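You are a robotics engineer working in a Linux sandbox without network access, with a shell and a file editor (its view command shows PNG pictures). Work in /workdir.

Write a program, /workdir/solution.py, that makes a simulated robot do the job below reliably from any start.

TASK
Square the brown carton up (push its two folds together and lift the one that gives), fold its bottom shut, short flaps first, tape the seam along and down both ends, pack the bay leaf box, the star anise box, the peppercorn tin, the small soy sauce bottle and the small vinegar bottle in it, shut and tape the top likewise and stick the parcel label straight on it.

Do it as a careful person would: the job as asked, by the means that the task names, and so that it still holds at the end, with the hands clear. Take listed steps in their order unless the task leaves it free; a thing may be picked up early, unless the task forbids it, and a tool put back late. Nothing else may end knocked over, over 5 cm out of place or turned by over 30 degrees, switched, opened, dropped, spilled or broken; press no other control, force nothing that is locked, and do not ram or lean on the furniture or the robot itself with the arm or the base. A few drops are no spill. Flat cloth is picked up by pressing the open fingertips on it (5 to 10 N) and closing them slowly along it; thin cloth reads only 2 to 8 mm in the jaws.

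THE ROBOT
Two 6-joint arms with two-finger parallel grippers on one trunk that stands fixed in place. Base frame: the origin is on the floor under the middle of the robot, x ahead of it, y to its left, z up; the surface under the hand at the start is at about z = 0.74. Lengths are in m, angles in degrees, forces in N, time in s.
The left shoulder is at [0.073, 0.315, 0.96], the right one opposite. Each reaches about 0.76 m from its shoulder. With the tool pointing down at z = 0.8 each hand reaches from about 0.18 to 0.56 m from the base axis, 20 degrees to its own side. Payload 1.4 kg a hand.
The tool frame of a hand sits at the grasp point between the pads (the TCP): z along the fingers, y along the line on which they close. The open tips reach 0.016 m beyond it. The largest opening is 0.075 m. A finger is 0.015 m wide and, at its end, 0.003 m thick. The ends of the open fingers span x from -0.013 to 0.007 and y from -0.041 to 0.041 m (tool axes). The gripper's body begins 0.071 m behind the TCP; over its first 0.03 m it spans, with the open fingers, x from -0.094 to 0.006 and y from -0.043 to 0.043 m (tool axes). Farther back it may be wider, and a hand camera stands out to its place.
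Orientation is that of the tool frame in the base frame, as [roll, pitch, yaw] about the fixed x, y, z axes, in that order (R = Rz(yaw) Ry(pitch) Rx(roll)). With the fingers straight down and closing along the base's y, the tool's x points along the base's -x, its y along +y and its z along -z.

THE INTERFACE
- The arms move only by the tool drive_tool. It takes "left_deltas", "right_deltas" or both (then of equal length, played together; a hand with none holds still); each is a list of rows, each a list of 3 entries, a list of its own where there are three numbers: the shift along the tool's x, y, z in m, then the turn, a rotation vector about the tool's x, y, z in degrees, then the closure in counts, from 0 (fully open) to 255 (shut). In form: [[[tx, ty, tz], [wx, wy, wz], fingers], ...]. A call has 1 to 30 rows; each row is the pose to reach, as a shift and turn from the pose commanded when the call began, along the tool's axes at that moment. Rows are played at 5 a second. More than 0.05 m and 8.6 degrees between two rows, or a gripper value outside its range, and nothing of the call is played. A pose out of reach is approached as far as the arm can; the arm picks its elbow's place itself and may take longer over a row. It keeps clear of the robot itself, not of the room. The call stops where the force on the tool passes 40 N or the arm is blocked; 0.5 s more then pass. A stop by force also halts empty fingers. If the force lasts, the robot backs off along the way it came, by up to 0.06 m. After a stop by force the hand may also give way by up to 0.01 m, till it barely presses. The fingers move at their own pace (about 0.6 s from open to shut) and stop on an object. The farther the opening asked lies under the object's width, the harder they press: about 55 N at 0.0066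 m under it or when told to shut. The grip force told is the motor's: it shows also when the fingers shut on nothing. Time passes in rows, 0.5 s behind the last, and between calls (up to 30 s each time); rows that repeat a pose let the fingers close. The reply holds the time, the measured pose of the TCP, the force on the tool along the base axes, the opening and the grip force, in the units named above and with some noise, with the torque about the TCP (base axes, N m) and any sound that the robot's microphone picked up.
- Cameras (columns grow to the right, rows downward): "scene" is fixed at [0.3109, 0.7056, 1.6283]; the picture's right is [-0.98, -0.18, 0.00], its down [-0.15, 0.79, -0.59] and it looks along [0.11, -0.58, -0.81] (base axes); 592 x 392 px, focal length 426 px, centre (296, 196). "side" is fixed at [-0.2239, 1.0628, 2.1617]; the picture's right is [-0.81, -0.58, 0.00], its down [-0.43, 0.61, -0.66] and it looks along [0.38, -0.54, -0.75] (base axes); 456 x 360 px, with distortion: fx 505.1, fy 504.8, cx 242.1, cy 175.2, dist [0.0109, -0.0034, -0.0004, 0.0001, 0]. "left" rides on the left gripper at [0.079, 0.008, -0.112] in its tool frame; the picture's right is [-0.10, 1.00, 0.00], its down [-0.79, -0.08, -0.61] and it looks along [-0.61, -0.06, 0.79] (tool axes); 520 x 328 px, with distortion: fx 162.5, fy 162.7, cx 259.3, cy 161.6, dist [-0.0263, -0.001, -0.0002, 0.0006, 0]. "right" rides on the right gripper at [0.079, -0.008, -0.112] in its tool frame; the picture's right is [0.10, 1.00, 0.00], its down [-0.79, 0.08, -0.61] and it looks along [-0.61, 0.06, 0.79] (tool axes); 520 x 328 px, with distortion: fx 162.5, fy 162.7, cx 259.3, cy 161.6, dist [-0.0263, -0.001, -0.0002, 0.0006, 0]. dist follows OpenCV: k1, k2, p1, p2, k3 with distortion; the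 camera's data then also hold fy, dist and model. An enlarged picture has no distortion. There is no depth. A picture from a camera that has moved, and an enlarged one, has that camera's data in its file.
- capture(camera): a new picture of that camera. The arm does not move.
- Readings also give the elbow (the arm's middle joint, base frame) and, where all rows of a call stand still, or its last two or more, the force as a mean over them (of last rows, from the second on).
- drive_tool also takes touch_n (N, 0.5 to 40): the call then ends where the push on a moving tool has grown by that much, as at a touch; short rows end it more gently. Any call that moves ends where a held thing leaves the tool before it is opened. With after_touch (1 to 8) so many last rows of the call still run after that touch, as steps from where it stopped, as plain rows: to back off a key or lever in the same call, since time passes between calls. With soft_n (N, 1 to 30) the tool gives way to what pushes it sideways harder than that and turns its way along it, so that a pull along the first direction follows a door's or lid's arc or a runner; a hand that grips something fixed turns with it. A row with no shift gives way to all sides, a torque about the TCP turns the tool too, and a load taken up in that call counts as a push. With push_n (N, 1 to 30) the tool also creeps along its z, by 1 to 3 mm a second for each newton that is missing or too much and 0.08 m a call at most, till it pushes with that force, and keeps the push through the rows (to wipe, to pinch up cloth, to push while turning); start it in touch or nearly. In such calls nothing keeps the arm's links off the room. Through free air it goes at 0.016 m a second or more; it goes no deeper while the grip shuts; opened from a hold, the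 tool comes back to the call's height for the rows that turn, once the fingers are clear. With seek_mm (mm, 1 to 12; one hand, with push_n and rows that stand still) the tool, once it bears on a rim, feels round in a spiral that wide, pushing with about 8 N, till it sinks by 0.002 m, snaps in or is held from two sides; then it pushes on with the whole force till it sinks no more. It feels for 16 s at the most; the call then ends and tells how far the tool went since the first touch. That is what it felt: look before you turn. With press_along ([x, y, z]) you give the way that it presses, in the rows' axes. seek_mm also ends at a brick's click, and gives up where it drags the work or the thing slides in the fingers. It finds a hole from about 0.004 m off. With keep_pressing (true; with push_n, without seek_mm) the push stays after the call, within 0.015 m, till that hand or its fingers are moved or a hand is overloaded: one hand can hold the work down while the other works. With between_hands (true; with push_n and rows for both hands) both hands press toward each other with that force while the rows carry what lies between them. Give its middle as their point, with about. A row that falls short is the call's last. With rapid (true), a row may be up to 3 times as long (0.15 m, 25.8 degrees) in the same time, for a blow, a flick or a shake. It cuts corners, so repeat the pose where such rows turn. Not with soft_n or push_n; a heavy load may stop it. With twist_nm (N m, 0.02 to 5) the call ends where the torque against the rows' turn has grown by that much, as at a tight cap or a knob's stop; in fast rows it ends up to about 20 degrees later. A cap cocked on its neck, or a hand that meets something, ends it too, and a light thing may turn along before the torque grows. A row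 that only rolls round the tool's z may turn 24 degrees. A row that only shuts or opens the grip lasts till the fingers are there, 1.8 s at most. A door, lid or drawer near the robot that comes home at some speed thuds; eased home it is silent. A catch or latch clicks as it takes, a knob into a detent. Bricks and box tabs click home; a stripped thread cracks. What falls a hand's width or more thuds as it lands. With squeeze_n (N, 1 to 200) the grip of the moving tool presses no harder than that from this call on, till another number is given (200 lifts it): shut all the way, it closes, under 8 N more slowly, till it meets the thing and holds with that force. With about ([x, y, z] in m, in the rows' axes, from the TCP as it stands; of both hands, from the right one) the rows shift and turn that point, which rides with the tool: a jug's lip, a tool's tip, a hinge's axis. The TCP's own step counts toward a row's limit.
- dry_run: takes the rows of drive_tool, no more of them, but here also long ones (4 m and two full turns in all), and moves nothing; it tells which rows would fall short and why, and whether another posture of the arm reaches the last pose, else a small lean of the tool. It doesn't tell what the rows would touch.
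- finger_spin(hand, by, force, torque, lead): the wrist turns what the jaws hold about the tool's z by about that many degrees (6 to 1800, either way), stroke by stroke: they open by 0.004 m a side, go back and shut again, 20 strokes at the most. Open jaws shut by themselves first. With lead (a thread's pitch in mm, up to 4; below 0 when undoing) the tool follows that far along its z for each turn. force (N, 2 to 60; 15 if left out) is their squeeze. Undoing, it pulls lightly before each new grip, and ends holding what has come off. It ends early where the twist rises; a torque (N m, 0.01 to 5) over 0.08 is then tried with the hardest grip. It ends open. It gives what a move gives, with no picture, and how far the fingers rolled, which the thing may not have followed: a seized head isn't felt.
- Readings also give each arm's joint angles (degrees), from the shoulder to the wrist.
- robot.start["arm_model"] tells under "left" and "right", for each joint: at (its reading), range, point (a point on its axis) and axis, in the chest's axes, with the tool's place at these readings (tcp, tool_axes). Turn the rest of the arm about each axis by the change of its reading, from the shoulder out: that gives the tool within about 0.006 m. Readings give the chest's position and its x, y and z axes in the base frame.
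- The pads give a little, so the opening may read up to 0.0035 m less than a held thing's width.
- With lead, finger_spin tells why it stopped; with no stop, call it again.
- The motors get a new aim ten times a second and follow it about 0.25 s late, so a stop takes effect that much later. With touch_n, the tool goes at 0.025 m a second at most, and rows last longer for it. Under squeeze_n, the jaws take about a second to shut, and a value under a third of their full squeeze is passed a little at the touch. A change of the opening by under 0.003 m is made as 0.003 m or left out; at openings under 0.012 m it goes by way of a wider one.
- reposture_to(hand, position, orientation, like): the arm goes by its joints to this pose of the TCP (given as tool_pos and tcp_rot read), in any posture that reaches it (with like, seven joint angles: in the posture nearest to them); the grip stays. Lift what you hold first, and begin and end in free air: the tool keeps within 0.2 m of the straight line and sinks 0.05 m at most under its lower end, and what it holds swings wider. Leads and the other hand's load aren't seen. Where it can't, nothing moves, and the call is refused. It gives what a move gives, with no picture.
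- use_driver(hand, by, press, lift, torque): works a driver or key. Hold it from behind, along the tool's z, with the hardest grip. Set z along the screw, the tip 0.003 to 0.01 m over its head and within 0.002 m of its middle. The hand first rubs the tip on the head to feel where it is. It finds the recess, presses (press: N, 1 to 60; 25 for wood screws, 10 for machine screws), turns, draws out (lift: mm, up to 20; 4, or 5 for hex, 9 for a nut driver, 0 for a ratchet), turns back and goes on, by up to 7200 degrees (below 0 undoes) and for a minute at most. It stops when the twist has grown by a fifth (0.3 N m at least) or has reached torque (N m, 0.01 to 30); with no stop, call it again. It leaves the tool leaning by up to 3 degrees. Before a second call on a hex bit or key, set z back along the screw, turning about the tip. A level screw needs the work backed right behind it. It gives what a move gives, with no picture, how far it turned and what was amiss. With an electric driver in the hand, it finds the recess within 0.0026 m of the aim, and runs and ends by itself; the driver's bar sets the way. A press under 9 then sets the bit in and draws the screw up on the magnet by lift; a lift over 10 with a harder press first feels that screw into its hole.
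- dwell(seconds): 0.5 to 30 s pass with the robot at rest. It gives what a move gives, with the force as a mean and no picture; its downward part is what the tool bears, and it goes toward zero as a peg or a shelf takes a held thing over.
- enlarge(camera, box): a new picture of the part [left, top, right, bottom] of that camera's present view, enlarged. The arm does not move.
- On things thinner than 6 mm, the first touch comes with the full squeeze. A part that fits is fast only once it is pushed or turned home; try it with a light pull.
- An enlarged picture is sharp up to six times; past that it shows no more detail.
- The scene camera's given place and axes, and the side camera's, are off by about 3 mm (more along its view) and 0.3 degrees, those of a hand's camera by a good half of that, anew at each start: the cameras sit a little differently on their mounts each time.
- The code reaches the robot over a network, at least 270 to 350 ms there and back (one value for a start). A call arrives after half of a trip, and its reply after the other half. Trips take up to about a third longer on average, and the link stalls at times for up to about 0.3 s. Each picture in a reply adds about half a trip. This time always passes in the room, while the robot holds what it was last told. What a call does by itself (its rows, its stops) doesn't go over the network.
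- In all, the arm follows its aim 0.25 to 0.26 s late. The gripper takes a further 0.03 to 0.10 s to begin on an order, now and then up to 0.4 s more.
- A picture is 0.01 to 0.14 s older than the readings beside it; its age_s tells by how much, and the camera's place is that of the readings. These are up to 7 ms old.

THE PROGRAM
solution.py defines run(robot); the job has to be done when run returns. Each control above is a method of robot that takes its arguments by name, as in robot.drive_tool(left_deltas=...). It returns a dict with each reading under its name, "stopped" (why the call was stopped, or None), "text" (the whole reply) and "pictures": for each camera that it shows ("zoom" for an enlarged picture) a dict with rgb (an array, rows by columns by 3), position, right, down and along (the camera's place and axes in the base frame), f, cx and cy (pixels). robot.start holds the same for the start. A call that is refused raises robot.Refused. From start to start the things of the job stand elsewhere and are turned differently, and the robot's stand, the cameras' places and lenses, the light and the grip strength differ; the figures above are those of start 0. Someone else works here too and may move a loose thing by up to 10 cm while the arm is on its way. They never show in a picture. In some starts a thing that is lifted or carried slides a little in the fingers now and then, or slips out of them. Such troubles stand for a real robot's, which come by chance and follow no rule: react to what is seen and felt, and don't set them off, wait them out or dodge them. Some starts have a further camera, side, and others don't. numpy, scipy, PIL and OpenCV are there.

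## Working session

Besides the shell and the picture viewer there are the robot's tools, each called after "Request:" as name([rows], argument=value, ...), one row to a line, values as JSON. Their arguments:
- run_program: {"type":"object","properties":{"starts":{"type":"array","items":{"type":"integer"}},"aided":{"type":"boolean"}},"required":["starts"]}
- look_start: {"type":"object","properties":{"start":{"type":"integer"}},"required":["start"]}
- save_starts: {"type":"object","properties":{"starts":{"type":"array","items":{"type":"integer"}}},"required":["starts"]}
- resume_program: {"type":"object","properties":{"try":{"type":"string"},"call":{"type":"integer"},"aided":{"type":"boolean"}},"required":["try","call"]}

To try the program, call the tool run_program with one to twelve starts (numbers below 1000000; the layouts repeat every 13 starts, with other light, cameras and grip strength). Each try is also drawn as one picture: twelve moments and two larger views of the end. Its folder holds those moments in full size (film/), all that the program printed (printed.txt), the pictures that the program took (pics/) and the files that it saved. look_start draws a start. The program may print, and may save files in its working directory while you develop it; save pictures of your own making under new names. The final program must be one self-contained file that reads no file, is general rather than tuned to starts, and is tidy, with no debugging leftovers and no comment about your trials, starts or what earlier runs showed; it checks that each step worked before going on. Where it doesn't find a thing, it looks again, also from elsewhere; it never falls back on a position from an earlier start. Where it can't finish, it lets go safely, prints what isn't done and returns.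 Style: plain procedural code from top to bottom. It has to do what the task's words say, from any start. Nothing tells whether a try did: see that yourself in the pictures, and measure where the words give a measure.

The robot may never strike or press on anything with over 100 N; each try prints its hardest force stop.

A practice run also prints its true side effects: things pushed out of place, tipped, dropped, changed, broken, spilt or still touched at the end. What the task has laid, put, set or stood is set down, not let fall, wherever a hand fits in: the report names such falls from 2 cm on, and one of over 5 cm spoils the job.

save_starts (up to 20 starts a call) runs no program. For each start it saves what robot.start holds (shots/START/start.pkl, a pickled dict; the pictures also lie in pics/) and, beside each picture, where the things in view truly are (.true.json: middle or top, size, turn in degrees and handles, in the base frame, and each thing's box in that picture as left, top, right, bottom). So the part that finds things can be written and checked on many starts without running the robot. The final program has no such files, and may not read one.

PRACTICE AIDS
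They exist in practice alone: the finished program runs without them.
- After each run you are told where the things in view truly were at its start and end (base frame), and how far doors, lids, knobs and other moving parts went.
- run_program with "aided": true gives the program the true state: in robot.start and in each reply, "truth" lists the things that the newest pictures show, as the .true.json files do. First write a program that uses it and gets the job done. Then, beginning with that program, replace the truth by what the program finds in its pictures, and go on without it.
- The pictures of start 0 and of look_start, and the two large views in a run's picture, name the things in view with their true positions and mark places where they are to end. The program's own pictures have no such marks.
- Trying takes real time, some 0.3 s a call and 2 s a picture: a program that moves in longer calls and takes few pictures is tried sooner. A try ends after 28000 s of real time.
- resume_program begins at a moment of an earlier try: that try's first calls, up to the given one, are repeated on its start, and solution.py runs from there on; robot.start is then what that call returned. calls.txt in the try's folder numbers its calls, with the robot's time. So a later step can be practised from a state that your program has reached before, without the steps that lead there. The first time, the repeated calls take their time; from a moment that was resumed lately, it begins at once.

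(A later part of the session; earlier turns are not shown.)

```bash
cd /workdir; cat dev/dev.py; cat sum.sh; cat runs/103_start56/log.txt | cut -c1-220 | tail -90
```

```text
# ---------------------------------------------------------------- development only
import resource, pickle, copy, os, sys, time, traceback
np.set_printoptions(precision=3, suppress=True, linewidth=220)
LOG = open("log.txt", "w"); SHOTS = []; D = dict(truth={}, fresh={}, shift=np.zeros(3), n=0, kept=[])
def mm(v): return np.round(np.asarray(v) * 1000).astype(int) if np.ndim(v) else round(v * 1000)
def log(*a):
    print(" ".join(" ".join(str(x) for x in a).split()).replace("[ ", "["), file=LOG, flush=True)
def said(): return " ".join(l for l in S["reply"]["text"].split("\n") if not l.startswith(("left", "right", "chest", "time")))
def after_call(paths):
    s = re.sub(r"stops so far: \d+(, the hardest at \d+ N)? ?", "", said())
    if s and s not in ("heard: rip",) and "roll_to" not in [f.name for f in traceback.extract_stack()]: log("   said", S["reply"]["time_s"], s[:200])
    if "out of reach" in S["reply"]["text"]:
        log("   REACH", [l[:420] for l in S["reply"]["text"].split("\n") if "reach" in l], [(inverse(READ[h], S["sent"][h]).round(), inverse(READ[h], read_pose(h)).round()) for h in paths])
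    D["rips"] = D.get("rips", 0) + s.count("rip")
def note(reply):
    D["fresh"] = {t["name"]: t for t in reply.get("truth") or []}; D["truth"].update(D["fresh"]); D["recent"] = {**D.get("recent", {}), **D["fresh"]}
def after_look(reply, picture): note(reply)
def aided(): return bool(D["truth"])
TRUE_NAMES = {"gun": "red tape gun", "label": "parcel label", "carton": "brown carton"}
def true_miss(name, T):
    t = D["truth"].get(TRUE_NAMES.get(name, name))
    if not t: return ""
    e = T[:2, 3] - t["centre"][:2]
    if name == "carton" and not S["upper"]: D["shift"] = np.r_[e, 0]
    return f"miss {mm(e)} {wrap(yaw_of(T) - t['yaw'] - 90 * (name == 'carton')):.0f}"
def keep(tag, im):
    im = cv2.resize(np.ascontiguousarray(im[..., ::-1]), (520, 344), interpolation=cv2.INTER_AREA)
    cv2.putText(im, tag, (4, 16), cv2.FONT_HERSHEY_SIMPLEX, 0.55, (0, 255, 255), 2); SHOTS.append(im)
    k = (len(SHOTS) - 1) // 9 * 9; ims = SHOTS[k:k + 9]; n = 3 if len(ims) > 4 else 2
    ims = ims + [np.zeros_like(im)] * (-len(ims) % n)
    cv2.imwrite(f"m{k//9}.jpg", np.vstack([np.hstack(ims[i:i + n]) for i in range(0, len(ims), n)]), [1, 88])
def shot(tag, camera=None, place=None, radius=0.2):
    camera = camera or list(S["whole"])[-1]
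    camera = camera if camera in HANDS or camera in S["whole"] else "scene"
    place = S["things"]["carton"][:3, 3] + 0.03 * UP if place is None else place
    picture = look(camera, place, radius); keep(tag, picture["rgb"]); return picture
def peek(camera="scene"): note(S["robot"].capture(camera=camera))
def true_carton():
    """The carton's pose from the truth, shifted into the program's own frame; its way up is what the program believes."""
    B, f = S["things"]["carton"], D["recent"]
    t = f.get("brown carton inside")
    if abs(B[2, 2]) > 0.9 and not t and "brown carton" in f:
        t = f["brown carton"]; yaw, mine = t["yaw"] + 90, yaw_of(B)
        xy = min((np.array(t["centre"][:2]) + s * 0.0768 * rot(UP, yaw)[:2, 0] for s in (1, -1)), key=lambda p: np.linalg.norm(p - B[:2, 3]))
    elif abs(B[2, 2]) > 0.9 and t:
        xy, yaw = np.array(t["top"][:2]), t["yaw"] + 90; mine = yaw_of(B)
    elif abs(B[2, 1]) > 0.9 and "brown carton" in f:
        t = f["brown carton"]; yaw, mine = t["yaw"], yaw_of(B)
        xy = min((np.array(t["centre"][:2]) + s * 0.0768 * rot(UP, yaw)[:2, 0] for s in (1, -1)), key=lambda p: np.linalg.norm(p - B[:2, 3]))
    elif abs(B[2, 0]) > 0.9 and "brown carton" in f:
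        t = f["brown carton"]; xy, yaw = np.array(t["centre"][:2]), t["yaw"] + 90; mine = math.degrees(math.atan2(-B[1, 2], -B[0, 2]))
    else: return None
    return pose([*(xy + D["shift"][:2]), B[2, 3]], rot(UP, wrap(yaw - mine, 180)) @ B[:3, :3])
def truth_line(tag=None, camera=None):
    if tag and not aided(): shot(tag, camera)
    if not (aided() and (CHATTY or tag)): return ""
    D["recent"] = {}
    shot(tag, camera) if tag else peek()
    f = D["recent"]; t = f.get("brown carton inside") or f.get("brown carton"); s = ""
    if t: s = f"c={mm(np.array((t.get('top') or t['centre'])) + D['shift'])} y={t['yaw'] + 90:.0f} t={f.get('brown carton', {}).get('tilt', '')} "
    for n in ("left", "right", "back"):
        if f"brown carton {n} wall" in f: s += f"{n[0]}w={f[f'brown carton {n} wall']['now']:.0f} "; break
    for end in ("bottom", "top"):
        s += end[0].upper() + ":" + ",".join(f"{n[0]}{f[k]['now']:.0f}" for n in ("left", "right", "front", "back") for k in [f"brown carton {n} {end} flap"] if k in f) + " "
    return s
def record(tag, pictures):
    D["n"] += 1
    pickle.dump(dict(tag=tag, pictures=[{k: v for k, v in p.items() if k != "colours"} for p in pictures], truth=D["recent"], shift=D["shift"], true=true_carton() if aided() and S["upper"] else None, all=D["truth"],
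                     S={k: S.get(k) for k in ("things", "upper", "lower", "edges", "wood")}), open(f"rec{D['n']:02d}.pkl", "wb"))
def skip(n):
    if n == 0 and RESUME:
        robot = S["robot"]; state, arm, read, d = pickle.load(open(f"/workdir/runs/{RESUME[0]}/ck{RESUME[1]}.pkl", "rb"))
        S.update(state, robot=robot); ARM.update(arm); READ.update(read); D.update(d, n=0)
    if n == 0 and not RESUME: note(S["robot"].start)
    return bool(RESUME) and n <= RESUME[1] or n > LAST
def checkpoint(n):
    wait(0.5); log(f"CHECK {n} {STEPS[n][0]} t={S['reply']['time_s']} cpu={time.process_time():.0f} {time.strftime('%H:%M')} {resource.getrusage(0).ru_maxrss >> 10}MB")
    pickle.dump(({k: v for k, v in S.items() if k not in ("robot", "last seen in")}, ARM, READ, D), open(f"ck{n}.pkl", "wb"))
def failed(trouble, tries):
    log("FAILED", trouble, traceback.format_exc().split("\n")[-12:-2:2])
    log("  last:", [l[:260] for l in S["reply"]["text"].split("\n") if "reach" in l or "stop" in l or "joint" in l])
    if "carton" in S["things"]:
        for camera in S["whole"]: shot("failed", camera, radius=0.3)
    return tries >= GIVE_UP
GIVE_UP = 1
_load_arms = load_arms
def load_arms(start):
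    if RESUME:
        state, arm, read, d = pickle.load(open(f"/workdir/runs/{RESUME[0]}/ck{RESUME[1]}.pkl", "rb")); ARM.update(arm); READ.update(read)
    else: _load_arms(start)
def true_roller(look=True):
    if look and not (aided() and CHATTY): return ""
    if look: D["recent"] = {}; peek(list(S["whole"])[-1])
    t = D["recent"].get("red tape gun"); B = true_carton()
    if not t or B is None: return ""
    G = here("right") @ inv(WORKING); c = np.array(t["centre"]); d = np.array(t["handles"][0]) - c
    R = Rot.align_vectors([unit(d), G[:3, 2]], [unit([-0.094, -0.017, 0]), [0, 0, 1]], [100, 1])[0].as_matrix()
    return f"true {mm(apply(inv(B), c + D['shift'] + R @ ROLLER))} box {mm(apply(inv(S['things']['carton']), B[:3, 3])[:2])}"

def carton_seen(pictures, B, fits):
    before = S["things"]["carton"]; T = true_carton() if aided() else None; best = max(fits, key=lambda f: f[2])
    miss = "" if T is None else f"miss {mm(B[:2, 3] - T[:2, 3])} {rotvec(B[:3, :3] @ T[:3, :3].T)[2]:.0f}"
    log("  carton", mm(B[:2, 3]), "moved", mm(B[:2, 3] - before[:2, 3]), round(apart(before, B)[1]), f"sh={best[1]:.0f}" * bool(abs(best[1]) > 2), *D.pop("fits"), miss, "" if best[2] > 0.13 else "UNCLEAR", "" if best is fits[0] else "OTHER WAY")
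    if best[2] < 0.17 or best is not fits[0] or T is not None and apart(B, T)[0] > 0.008: record(traceback.extract_stack()[-3].name, pictures)
_glance = glance
def glance(*a, **k):
    D["recent"] = {}
    return _glance(*a, **k)
def record_gun(tag):
    if not aided(): return
    D["recent"] = {}; G = here("right") @ inv(WORKING); P = [look(c, G[:3, 3], 0.2) for c in S["whole"]] + [look(h) for h in HANDS]
    log("  gun at", tag, mm(apply(inv(S["things"]["carton"]) @ G, ROLLER)), true_roller(False)); D["n"] += 1
    pickle.dump(dict(tag=tag, pictures=P, truth=D["recent"], shift=D["shift"], right=here("right"), B=S["things"]["carton"], wood=S["wood"]), open(f"gun{D['n']:02d}.pkl", "wb"))
def search_seen(name, pictures, T, score):
    t = D["truth"].get(TRUE_NAMES.get(name, name))
    if "edges" in S and (score < 0.5 or t and np.linalg.norm(T[:2, 3] - t["centre"][:2] - D["shift"][:2]) > 0.01): record(name, pictures)
_open_cameras = open_cameras
def open_cameras():
    _open_cameras()
    if aided() and round(S["robot"].start["left_tool_pos"][0] * 1e4) % 2 and "side" in S["whole"]:
        del S["whole"]["side"], S["stands"]["side"]; log("  NO SIDE")
#!/bin/bash
# sum.sh runno : what stands out in each start's log
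for d in $(ls -d /workdir/runs/$1* | sort -V); do echo "== $(basename $d) $(grep CHECK $d/log.txt | tail -1)"
awk '/^CHECK/{n=$2+1} /FAILED|said|travel|REACH|UNCLEAR|OTHER WAY|fell short/{print n": "$0}' $d/log.txt | cut -c1-${2:-200} | head -${3:-14}; grep -v "is packed\|Could not" $d/printed.txt | tail -3 | cut -c1-60; done; date +%T
roll [-66 64] 81 5 at [1 -67 67] trim [-5 8 0]
roll [-49 64] 78 5 at [1 -49 67] trim [-6 8 0]
roll [-33 64] 75 5 at [-1 -32 67] trim [-6 8 0]
roll [-16 64] 75 5 at [1 -17 67] trim [-6 8 0]
roll [0 64] 75 5 at [1 -1 67] trim [-7 9 0]
gun at half [1 -1 67] true [21 -5 66] box [-3 -1]
roll [18 64] 66 5 at [-1 23 66] trim [-7 5 0]
roll [35 64] 58 5 at [-2 33 65] trim [-5 6 0]
roll [53 64] 49 5 at [-4 50 64] trim [-2 8 0]
roll [70 64] 40 5 at [-4 66 63] trim [0 11 0]
roll [85 63] 40 3.5 at [-1 84 63] trim [1 12 0]
roll [93 63] 40 3.5 at [0 92 63] trim [1 12 0]
roll [101 63] 40 3.5 at [1 102 63] trim [0 11 0]
roll [109 63] 40 3.5 at [1 109 63] trim [0 11 0]
roll [118 66] 40 0 at [1 123 64] trim [-1 7 1]
roll [146 63] 40 0 at [1 147 57] trim [-2 6 6]
roll [146 39] 40 0 at [5 150 41] trim [-5 3 4]
roll [134 39] 40 0 at [-3 132 34] trim [-3 4 8]
roll [126 39] 40 2.5 at [0 128 36] trim [-3 0 10]
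gun at edge [0 128 36] true [23 125 36] box [-3 -1]
roll [128 39] 40 5.5 at [-2 125 36] trim [-2 0 11]
roll [125 30] 40 5.5 at [0 126 36] trim [-2 0 7]
roll [126 21] 40 5.5 at [2 126 22] trim [-4 0 6]
roll [126 11] 40 5.5 at [2 126 12] trim [-5 0 6]
roll [126 2] 40 5.5 at [1 126 2] trim [-6 0 6]
roll [126 -7] 40 5.5 at [2 127 -8] trim [-7 0 6]
roll [127 -7] 48 4.5 at [1 126 -10] trim [-8 0 8]
roll [127 -7] 56 4.5 at [3 128 -2] trim [-9 0 5]
roll [127 -7] 64 4.5 at [13 130 6] trim [-19 0 -5]
roll [147 -7] 50 0 at [-14 142 -22] trim [-9 3 5]
carton [445 -157] moved [-3 0] 0 0.14/0.47/462 0.22/0.51/521 miss [-1 3] -0 OTHER WAY
FAILED the tape does not lie all along the seam ['Traceback (most recent call last):', ' step()', ' File "solution.py", line 1962, in tape_seam']
last: ['left_joint angles: [-10.4, -23.8, 0.0, 119.5, 62.0, 85.0, -9.2]', 'right_joint angles: [-11.2, 39.4, 0.0, 65.2, 52.6, 33.9, -95.1]', "right joints allow a turn about the tool's z of: [80.0, -20.0]"]
carton [446 -157] moved [1 0] 0 0.24/0.48/486 miss [0 2] 0
seen gun [0.298 -0.591 0.769] 23 0.76 miss [-1 -3] 2 [0.58 0.45 0.4 0.4 ]
gun grip [-2 -3 8] [-0.9 4.1 0.5] 0.0218
carton [446 -156] moved [0 1] 0 0.23/0.42/324 miss [0 4] -0
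roof [-5 4 4] c=[446 -160 748] y=215 t=90 rw=90 B:f90,b90 T:r96,f90,b90
roll [-146 -5] 86 0 at [-1 -143 -10] trim [0 -2 3]
roll [-134 -5] 86 0 at [2 -136 -8] trim [-1 0 5]
gun at start [2 -136 -8] true [22 -128 -5] box [-2 -3]
roll [-126 -5] 86 2 at [1 -129 -6] trim [-1 0 5]
roll [-126 -5] 86 5 at [0 -124 -7] trim [-1 0 6]
roll [-126 -5] 86 5 at [0 -125 -7] trim [-1 0 7]
roll [-125 4] 86 5.0 at [-3 -124 -1] trim [1 0 11]
roll [-125 13] 86 5.0 at [-3 -124 10] trim [3 0 13]
roll [-125 23] 86 5.0 at [-3 -123 21] trim [5 0 14]
roll [-125 32] 86 4.4 at [-2 -124 32] trim [6 0 14]
roll [-125 41] 86 3.8 at [-1 -125 41] trim [7 0 15]
roll [-125 50] 86 3.1 at [4 -116 58] trim [4 0 9]
roll [-125 80] 86 0 at [-2 -120 80] trim [5 -3 10]
roll [-113 78] 86 0 at [2 -117 85] trim [3 0 5]
roll [-101 74] 86 0 at [-3 -98 72] trim [5 -2 7]
roll [-101 64] 86 2.5 at [1 -99 62] trim [5 -3 0]
roll [-101 64] 86 5 at [1 -99 61] trim [4 -5 0]
gun at corner [1 -99 61] true [21 -96 66] box [-2 -3]
roll [-84 64] 83 5 at [7 -93 61] trim [0 2 0]
roll [-67 64] 81 5 at [2 -70 62] trim [-2 4 0]
roll [-50 64] 78 5 at [1 -53 62] trim [-3 6 0]
roll [-34 64] 76 5 at [0 -34 62] trim [-3 6 0]
roll [-17 64] 75 5 at [2 -18 62] trim [-4 7 0]
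roll [0 64] 75 5 at [1 -1 62] trim [-5 8 0]
gun at half [1 -1 62] true [21 -1 66] box [-2 -3]
roll [18 64] 66 5 at [-2 21 62] trim [-4 5 0]
roll [35 64] 58 5 at [-3 35 61] trim [-1 5 0]
roll [53 64] 49 5 at [-3 47 60] trim [0 9 0]
roll [70 64] 40 5 at [-2 70 60] trim [2 9 0]
roll [85 60] 40 3.5 at [0 82 60] trim [1 11 0]
roll [93 60] 40 3.5 at [2 93 60] trim [0 11 0]
roll [101 60] 40 3.5 at [1 101 60] trim [-1 12 0]
roll [109 60] 40 3.5 at [1 108 60] trim [-1 12 0]
roll [118 63] 40 0 at [2 124 58] trim [-2 8 3]
roll [146 60] 40 0 at [2 150 56] trim [-4 4 6]
roll [146 36] 40 0 at [2 149 38] trim [-5 2 5]
roll [134 36] 40 0 at [-2 132 31] trim [-3 2 8]
roll [126 36] 40 2.5 at [0 123 35] trim [-3 0 9]
gun at edge [0 123 35] true [23 127 37] box [-2 -3]
roll [123 36] 40 5.5 at [-3 120 36] trim [-1 0 9]
roll [120 27] 40 5.5 at [1 120 32] trim [-2 0 5]
roll [120 17] 40 5.5 at [2 120 19] trim [-3 0 3]
roll [120 8] 40 5.5 at [2 120 9] trim [-5 0 3]
roll [120 -1] 40 5.5 at [2 121 -2] trim [-6 0 4]
roll [121 -10] 40 5.5 at [2 120 -9] trim [-7 0 3]
roll [120 -10] 48 4.5 at [3 121 -15] trim [-9 0 6]
roll [120 -10] 56 4.5 at [5 123 -7] trim [-12 0 4]
roll [120 -10] 64 4.5 at [11 126 2] trim [-20 0 -5]
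roll [140 -10] 50 0 at [-13 137 -25] trim [-11 3 6]
carton [445 -157] moved [-1 -1] 0 0.14/0.47/461 0.22/0.49/520 miss [-1 3] -0 OTHER WAY
FAILED the tape does not lie all along the seam ['Traceback (most recent call last):', ' step()', ' File "solution.py", line 1962, in tape_seam']
last: ['left_joint angles: [-10.3, -24.0, 0.0, 119.5, 62.0, 84.8, -9.3]', 'right_joint angles: [-11.1, 39.4, 0.0, 65.0, 52.8, 34.1, -95.3]', "right joints allow a turn about the tool's z of: [80.0, -20.0]"]
```

```bash
cd /workdir; for d in runs/103*; do echo "== $d"; grep -E "gun at|gun grip|NO SIDE|CHECK (5|9) |tape |flaw|calib" $d/log.txt | cut -c1-120; done
```

```text
== runs/103_start52
NO SIDE
flaws 3881 2902 [0.2 0. -0.5 4.1 2.6 -0.8] [0.1 0.1 -0.1 2.6 -1.5 -2.3] []
gun grip [1 0 0] [-0. 0.1 0.1] 0.0218
CHECK 1 lay the tape gun ready t=127.5 cpu=43 05:55 281MB
== runs/103_start54
NO SIDE
flaws 4174 3300 [-0.4 -0.1 -0.2 3.4 -2.4 0.9] [0.2 -0. 0.3 0.3 0.8 0. ] []
gun grip [2 1 0] [-0. 0.4 -0. ] 0.0218
CHECK 1 lay the tape gun ready t=135.5 cpu=42 05:55 281MB
flaws 4174 3303 [-0.4 -0.1 -0.2 3.4 -2.4 0.9] [0.3 -0. 0.3 0.3 0.8 0. ] [0. 0.1]
gun grip [1 2 -2] [-0.4 0.3 -0.2] 0.0218
gun at start [0 -131 -7] true [-8 -135 -14] box [1 3]
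gun at corner [2 -92 68] true [-4 -96 64] box [1 3]
gun at half [-1 -1 69] true [-6 -9 64] box [1 3]
gun at edge [1 129 39] true [2 126 33] box [1 3]
tape [-99 -99 -99 22 21 22 22 23 22 23 23 15 14 14 15 27 24 23 22]
CHECK 5 tape its bottom t=753.2 cpu=80 06:13 316MB
gun grip [0 -1 -1] [-0.6 0.3 -0.1] 0.0218
gun at start [-2 -131 -18] true [-6 -133 -27] box [2 4]
gun at corner [-14 -108 38] true [-16 -127 29] box [0 14]
gun at half [-12 -10 35] true [-6 -125 28] box [6 104]
FAILED the tape gun does not get over the carton's edge ['Traceback (most recent call last):', ' step()', ' File "soluti
== runs/103_start55
NO SIDE
flaws 3518 2578 [0. 0.1 -0.4 1.5 0.4 -1.7] [0.1 0.4 0.1 -3. -0.6 3.2] []
gun grip [-4 -2 -4] [0.1 0.3 0.1] 0.0217
CHECK 1 lay the tape gun ready t=140.8 cpu=48 05:56 281MB
flaws 3518 2579 [0. 0.1 -0.4 1.5 0.4 -1.7] [0.1 0.4 0.1 -3. -0.6 3.2] [-0.4 0.3]
gun grip [1 1 0] [-0.4 -0.5 -0.3] 0.0217
gun at start [-1 -136 -10] true [5 -135 -18] box [0 2]
gun at corner [3 -100 71] true [12 -101 65] box [0 2]
gun at half [0 0 71] true [8 -3 65] box [0 2]
gun at edge [-2 128 45] true [10 126 38] box [1 1]
tape [20 21 22 23 23 23 23 23 23 23 23 18 18 18 18 23 22 22 22]
CHECK 5 tape its bottom t=820.5 cpu=79 06:13 281MB
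== runs/103_start56
flaws 3953 2857 [0.1 0.3 0.2 0.3 1. -0.4] [-0.2 -0.1 0.1 2.4 0.4 -0.4] []
gun grip [1 -1 0] [0.3 -0.5 0.2] 0.0218
CHECK 1 lay the tape gun ready t=133.3 cpu=44 05:56 295MB
flaws 3953 2862 [0.1 0.3 0.2 0.3 1. -0.4] [-0.2 -0.1 0.1 2.4 0.4 -0.4] [-0. -0.2]
gun grip [-1 -1 -1] [-0.8 0. 0.2] 0.0218
gun at start [-1 -132 -6] true [1 -127 -6] box [-4 -2]
gun at corner [0 -92 62] true [0 -92 64] box [-3 -1]
gun at half [0 -2 62] true [2 -3 64] box [-3 -1]
gun at edge [-4 122 38] true [1 126 38] box [-3 -2]
tape [24 23 23 23 22 23 22 23 23 23 23 7 7 7 8 20 19 18 18]
CHECK 5 tape its bottom t=766.8 cpu=79 06:13 295MB
gun grip [0 -4 9] [-1.2 4.1 0.3] 0.0218
gun at start [1 -134 -12] true [19 -130 -16] box [-3 -1]
gun at corner [5 -101 67] true [24 -99 66] box [-3 -1]
gun at half [1 -1 67] true [21 -5 66] box [-3 -1]
gun at edge [0 128 36] true [23 125 36] box [-3 -1]
FAILED the tape does not lie all along the seam ['Traceback (most recent call last):', ' step()', ' File "solution.py", 
gun grip [-2 -3 8] [-0.9 4.1 0.5] 0.0218
gun at start [2 -136 -8] true [22 -128 -5] box [-2 -3]
gun at corner [1 -99 61] true [21 -96 66] box [-2 -3]
gun at half [1 -1 62] true [21 -1 66] box [-2 -3]
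gun at edge [0 123 35] true [23 127 37] box [-2 -3]
FAILED the tape does not lie all along the seam ['Traceback (most recent call last):', ' step()', ' File "solution.py", 
== runs/103_start57
NO SIDE
flaws 3924 2999 [-0.1 0.2 -0.1 3.2 -1.6 -0.1] [0. 0.4 -0.7 5. 1.1 -0.5] []
gun grip [-2 0 -3] [0.2 -0.3 -0. ] 0.0218
CHECK 1 lay the tape gun ready t=129.5 cpu=43 05:56 281MB
flaws 3924 3001 [-0.1 0.3 -0.1 3.2 -1.6 -0.1] [-0. 0.4 -0.7 5. 1.1 -0.5] [0.3 -0.2]
gun grip [0 0 -1] [-0.6 0.3 0. ] 0.0218
gun at start [1 -135 -4] true [1 -132 -3] box [-9 -9]
gun at corner [-1 -92 61] true [-3 -93 64] box [-8 -9]
gun at half [1 -2 62] true [-3 -3 64] box [-8 -9]
gun at edge [-5 120 38] true [-8 126 37] box [-8 -9]
tape [24 23 24 23 23 23 23 22 22 22 22 12 12 13 13 23 21 21 19]
CHECK 5 tape its bottom t=721.2 cpu=70 06:12 281MB
gun grip [-2 -1 1] [-0.4 0.4 -0.5] 0.0218
gun at start [-4 -131 -15] true [-5 -130 -23] box [-8 -11]
gun at corner [4 -100 71] true [3 -98 65] box [-8 -11]
gun at half [1 -2 71] true [-1 -3 65] box [-8 -11]
FAILED the tape gun does not get over the carton's edge ['Traceback (most recent call last):', ' step()', ' File "soluti
gun grip [0 0 -2] [-0.8 0.3 -0. ] 0.0218
gun at start [-4 -130 -16] true [-9 -134 -13] box [-5 -2]
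gun at corner [-5 -87 60] true [-10 -93 64] box [-5 -2]
gun at half [-1 -1 61] true [-6 -7 65] box [-6 -3]
gun at edge [16 125 24] true [10 128 22] box [-6 -3]
tape [23 23 23 24 24 24 24 23 23 23 23 6 7 7 7 25 22 21 19]
CHECK 9 tape its top t=1624.5 cpu=115 06:35 281MB
CHECK 10 move it off the tape gun's place t=1676.6 cpu=118 06:36 281MB
gun grip [0 -1 -1] [0.8 -0.4 0.1] 0.0218
CHECK 13 put the tape gun back t=1859.8 cpu=126 06:41 281MB
== runs/103_start58
flaws 4645 3443 [0.1 -0.2 -0. 2.3 0.2 -1. ] [-0.1 0.2 -0. 2.7 -0.8 -2.5] []
gun grip [-1 0 1] [0.1 0.1 0. ] 0.0217
CHECK 1 lay the tape gun ready t=129.7 cpu=44 05:56 305MB
flaws 4645 3444 [0.1 -0.2 -0. 2.3 0.2 -1. ] [-0.1 0.2 -0. 2.7 -0.8 -2.5] [0.2 0. ]
gun grip [0 -1 -1] [-0.8 0.3 -0. ] 0.0217
gun at start [0 -133 -7] true [-7 -134 -10] box [2 0]
gun at corner [3 -98 65] true [0 -99 65] box [1 -1]
gun at half [-1 -1 65] true [-6 -6 64] box [1 -1]
gun at edge [0 127 38] true [-4 126 36] box [1 -1]
tape [23 23 23 23 22 22 22 22 21 21 15 14 13 14 15 20 20 19 19]
CHECK 5 tape its bottom t=783.1 cpu=79 06:13 305MB
gun grip [1 0 -2] [-0.8 0.1 0.1] 0.0217
gun at start [-4 -128 -14] true [-3 -128 -17] box [1 0]
gun at corner [-2 -93 64] true [-2 -95 64] box [1 0]
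gun at half [0 -1 65] true [1 -7 65] box [1 0]
gun at edge [-2 127 36] true [5 125 37] box [1 0]
tape [24 23 23 23 23 23 23 22 22 22 23 18 18 18 17 22 21 21 21]
CHECK 9 tape its top t=1624.5 cpu=141 06:33 446MB
CHECK 10 move it off the tape gun's place t=1679.7 cpu=145 06:34 446MB
== runs/103_start60
NO SIDE
flaws 3612 2682 [0. 0.3 0.1 0.4 -0.8 -2.8] [-0.3 -0.3 -0. 1.8 -1.6 -0.4] []
gun grip [0 0 0] [-0.2 -0.6 0.1] 0.0217
CHECK 1 lay the tape gun ready t=134.3 cpu=42 05:55 281MB
flaws 3612 2681 [0. 0.3 0.1 0.4 -0.8 -2.8] [-0.3 -0.3 -0. 1.8 -1.6 -0.4] [0.1 0.1]
gun grip [0 1 3] [-0.5 0.3 -0.3] 0.0217
gun at start [0 -133 -7] true [3 -132 -7] box [-7 -10]
gun at corner [1 -93 63] true [6 -95 64] box [-7 -10]
gun at half [0 -2 62] true [2 -4 65] box [-7 -10]
gun at edge [-2 121 38] true [1 125 39] box [-7 -10]
tape [25 23 24 24 24 24 24 24 24 25 23 16 15 16 17 26 26 25 26]
CHECK 5 tape its bottom t=778.7 cpu=73 06:13 281MB
gun grip [-2 -3 -3] [-0.6 0.2 -0.4] 0.0217
gun at start [0 -134 -4] true [-2 -135 -16] box [-6 -11]
gun at corner [3 -97 73] true [4 -98 64] box [-7 -11]
gun at half [1 -3 72] true [0 -9 64] box [-7 -11]
gun at edge [0 131 42] true [2 126 34] box [-7 -11]
tape [24 23 24 24 23 24 24 24 24 9 2 16 16 15 15 22 21 21 21]
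CHECK 9 tape its top t=1602.4 cpu=112 06:32 281MB
CHECK 10 move it off the tape gun's place t=1652.2 cpu=115 06:33 281MB
gun grip [2 0 1] [0.6 -0.2 -0.2] 0.0217
CHECK 13 put the tape gun back t=1842.2 cpu=122 06:38 281MB
== runs/103_start62
NO SIDE
flaws 2970 2104 [0. 0.2 0.1 2.3 -0.8 0.7] [0.2 0.4 0.1 0.4 0.6 0.1] []
gun grip [-2 -1 -2] [-0.1 0. 0.3] 0.0219
CHECK 1 lay the tape gun ready t=132.3 cpu=43 05:56 281MB
flaws 2970 2104 [0. 0.2 0.1 2.3 -0.8 0.6] [0.1 0.4 0.1 0.4 0.6 0.1] [-0.1 0.2]
gun grip [1 1 -1] [-0.6 0. -0.5] 0.0219
gun at start [3 -136 -3] true [4 -132 -3] box [-1 -1]
gun at corner [1 -96 62] true [4 -95 64] box [-1 -1]
gun at half [0 -2 62] true [2 -1 64] box [-1 -1]
gun at edge [-5 119 39] true [1 124 40] box [-1 -1]
tape [23 21 22 22 22 22 22 21 21 22 21 18 16 18 18 21 20 19 20]
CHECK 5 tape its bottom t=779.9 cpu=73 06:13 281MB
gun grip [-2 1 -2] [-0.2 0.3 -0.2] 0.0219
gun at start [-2 -131 -14] true [0 -130 -24] box [-1 -1]
gun at corner [4 -103 72] true [7 -100 64] box [-1 -1]
gun at half [0 -1 72] true [1 -3 64] box [-1 -1]
gun at edge [10 125 37] true [16 126 29] box [-2 -2]
tape [23 22 23 22 21 21 22 22 22 22 24 10 9 -99 -99 28 26 25 23]
CHECK 9 tape its top t=1527.8 cpu=114 06:31 281MB
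CHECK 10 move it off the tape gun's place t=1579.8 cpu=118 06:32 281MB
gun grip [3 0 0] [0.6 -0.6 -0.3] 0.0219
CHECK 13 put the tape gun back t=1752.4 cpu=124 06:36 281MB
== runs/103_start63
NO SIDE
flaws 3713 2710 [-0.4 0.3 -0.1 4.1 -0.3 1.8] [0.5 0.1 -0.3 -2. 0.7 1.4] []
gun grip [2 0 1] [0.4 -0. 0.2] 0.0219
CHECK 1 lay the tape gun ready t=140.3 cpu=47 05:56 281MB
flaws 3713 2705 [-0.3 0.2 -0.1 4.1 -0.3 1.8] [0.5 0.1 -0.3 -2.1 0.7 1.4] [-0.3 0.3]
gun grip [-2 -2 0] [-0.7 -0.4 -0.2] 0.0219
gun at start [-3 -131 -15] true [-6 -129 -22] box [-5 0]
gun at corner [2 -99 70] true [0 -100 64] box [-5 0]
gun at half [-1 -1 70] true [-1 -5 64] box [-5 0]
gun at edge [-1 128 44] true [3 125 37] box [-5 0]
tape [23 22 22 22 24 24 23 23 23 24 24 19 19 20 19 22 21 20 19]
CHECK 5 tape its bottom t=742.0 cpu=76 06:12 281MB
gun grip [-1 1 1] [-0.5 0.4 -0.1] 0.0219
gun at start [-3 -129 -17] true [-1 -127 -18] box [-6 0]
gun at corner [-3 -92 63] true [2 -92 64] box [-6 0]
gun at half [0 -1 64] true [4 -1 64] box [-6 0]
gun at edge [0 126 40] true [6 126 39] box [-6 0]
tape [23 22 23 24 23 23 23 24 25 24 24 19 18 18 17 24 23 22 23]
CHECK 9 tape its top t=1506.5 cpu=121 06:31 281MB
CHECK 10 move it off the tape gun's place t=1555.1 cpu=124 06:32 281MB
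gun grip [2 0 0] [0.9 -0.7 -0.3] 0.0219
CHECK 13 put the tape gun back t=1724.7 cpu=131 06:35 281MB
== runs/103_start64
flaws 3670 2686 [0.2 0.2 -0. 1.6 3.2 -0.4] [0. 0.3 0.1 -2.7 -1.3 -2.7] []
gun grip [0 -1 0] [0.1 0.3 0.3] 0.0219
CHECK 1 lay the tape gun ready t=135.1 cpu=43 05:56 304MB
flaws 3670 2689 [0.2 0.2 -0. 1.6 3.2 -0.4] [0. 0.3 0.1 -2.7 -1.3 -2.7] [-0. 0.]
gun grip [0 1 -3] [-0.6 -0.2 -0.1] 0.0219
gun at start [0 -133 -7] true [-3 -130 -13] box [-9 -4]
gun at corner [3 -101 69] true [1 -101 64] box [-9 -4]
gun at half [1 -2 70] true [-1 -4 64] box [-9 -4]
gun at edge [-1 125 44] true [-1 124 39] box [-8 -5]
tape [26 23 23 22 23 24 23 24 23 24 24 16 15 15 15 26 26 26 26]
CHECK 5 tape its bottom t=760.5 cpu=78 06:13 304MB
gun grip [0 1 -2] [-0.6 -0.2 -0.3] 0.0219
gun at start [-3 -131 -16] true [-6 -126 -19] box [-8 -7]
gun at corner [2 -100 66] true [2 -97 64] box [-8 -7]
gun at half [0 -2 67] true [-2 -3 64] box [-8 -7]
gun at edge [-2 125 41] true [-3 124 38] box [-8 -7]
tape [22 21 23 23 23 23 24 24 23 24 25 19 17 16 16 26 24 23 23]
CHECK 9 tape its top t=1588.8 cpu=127 06:33 304MB
CHECK 10 move it off the tape gun's place t=1642.9 cpu=131 06:34 304MB
gun grip [0 0 -2] [0.5 -0.4 -0.1] 0.0219
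CHECK 13 put the tape gun back t=1831.4 cpu=141 06:39 304MB
```

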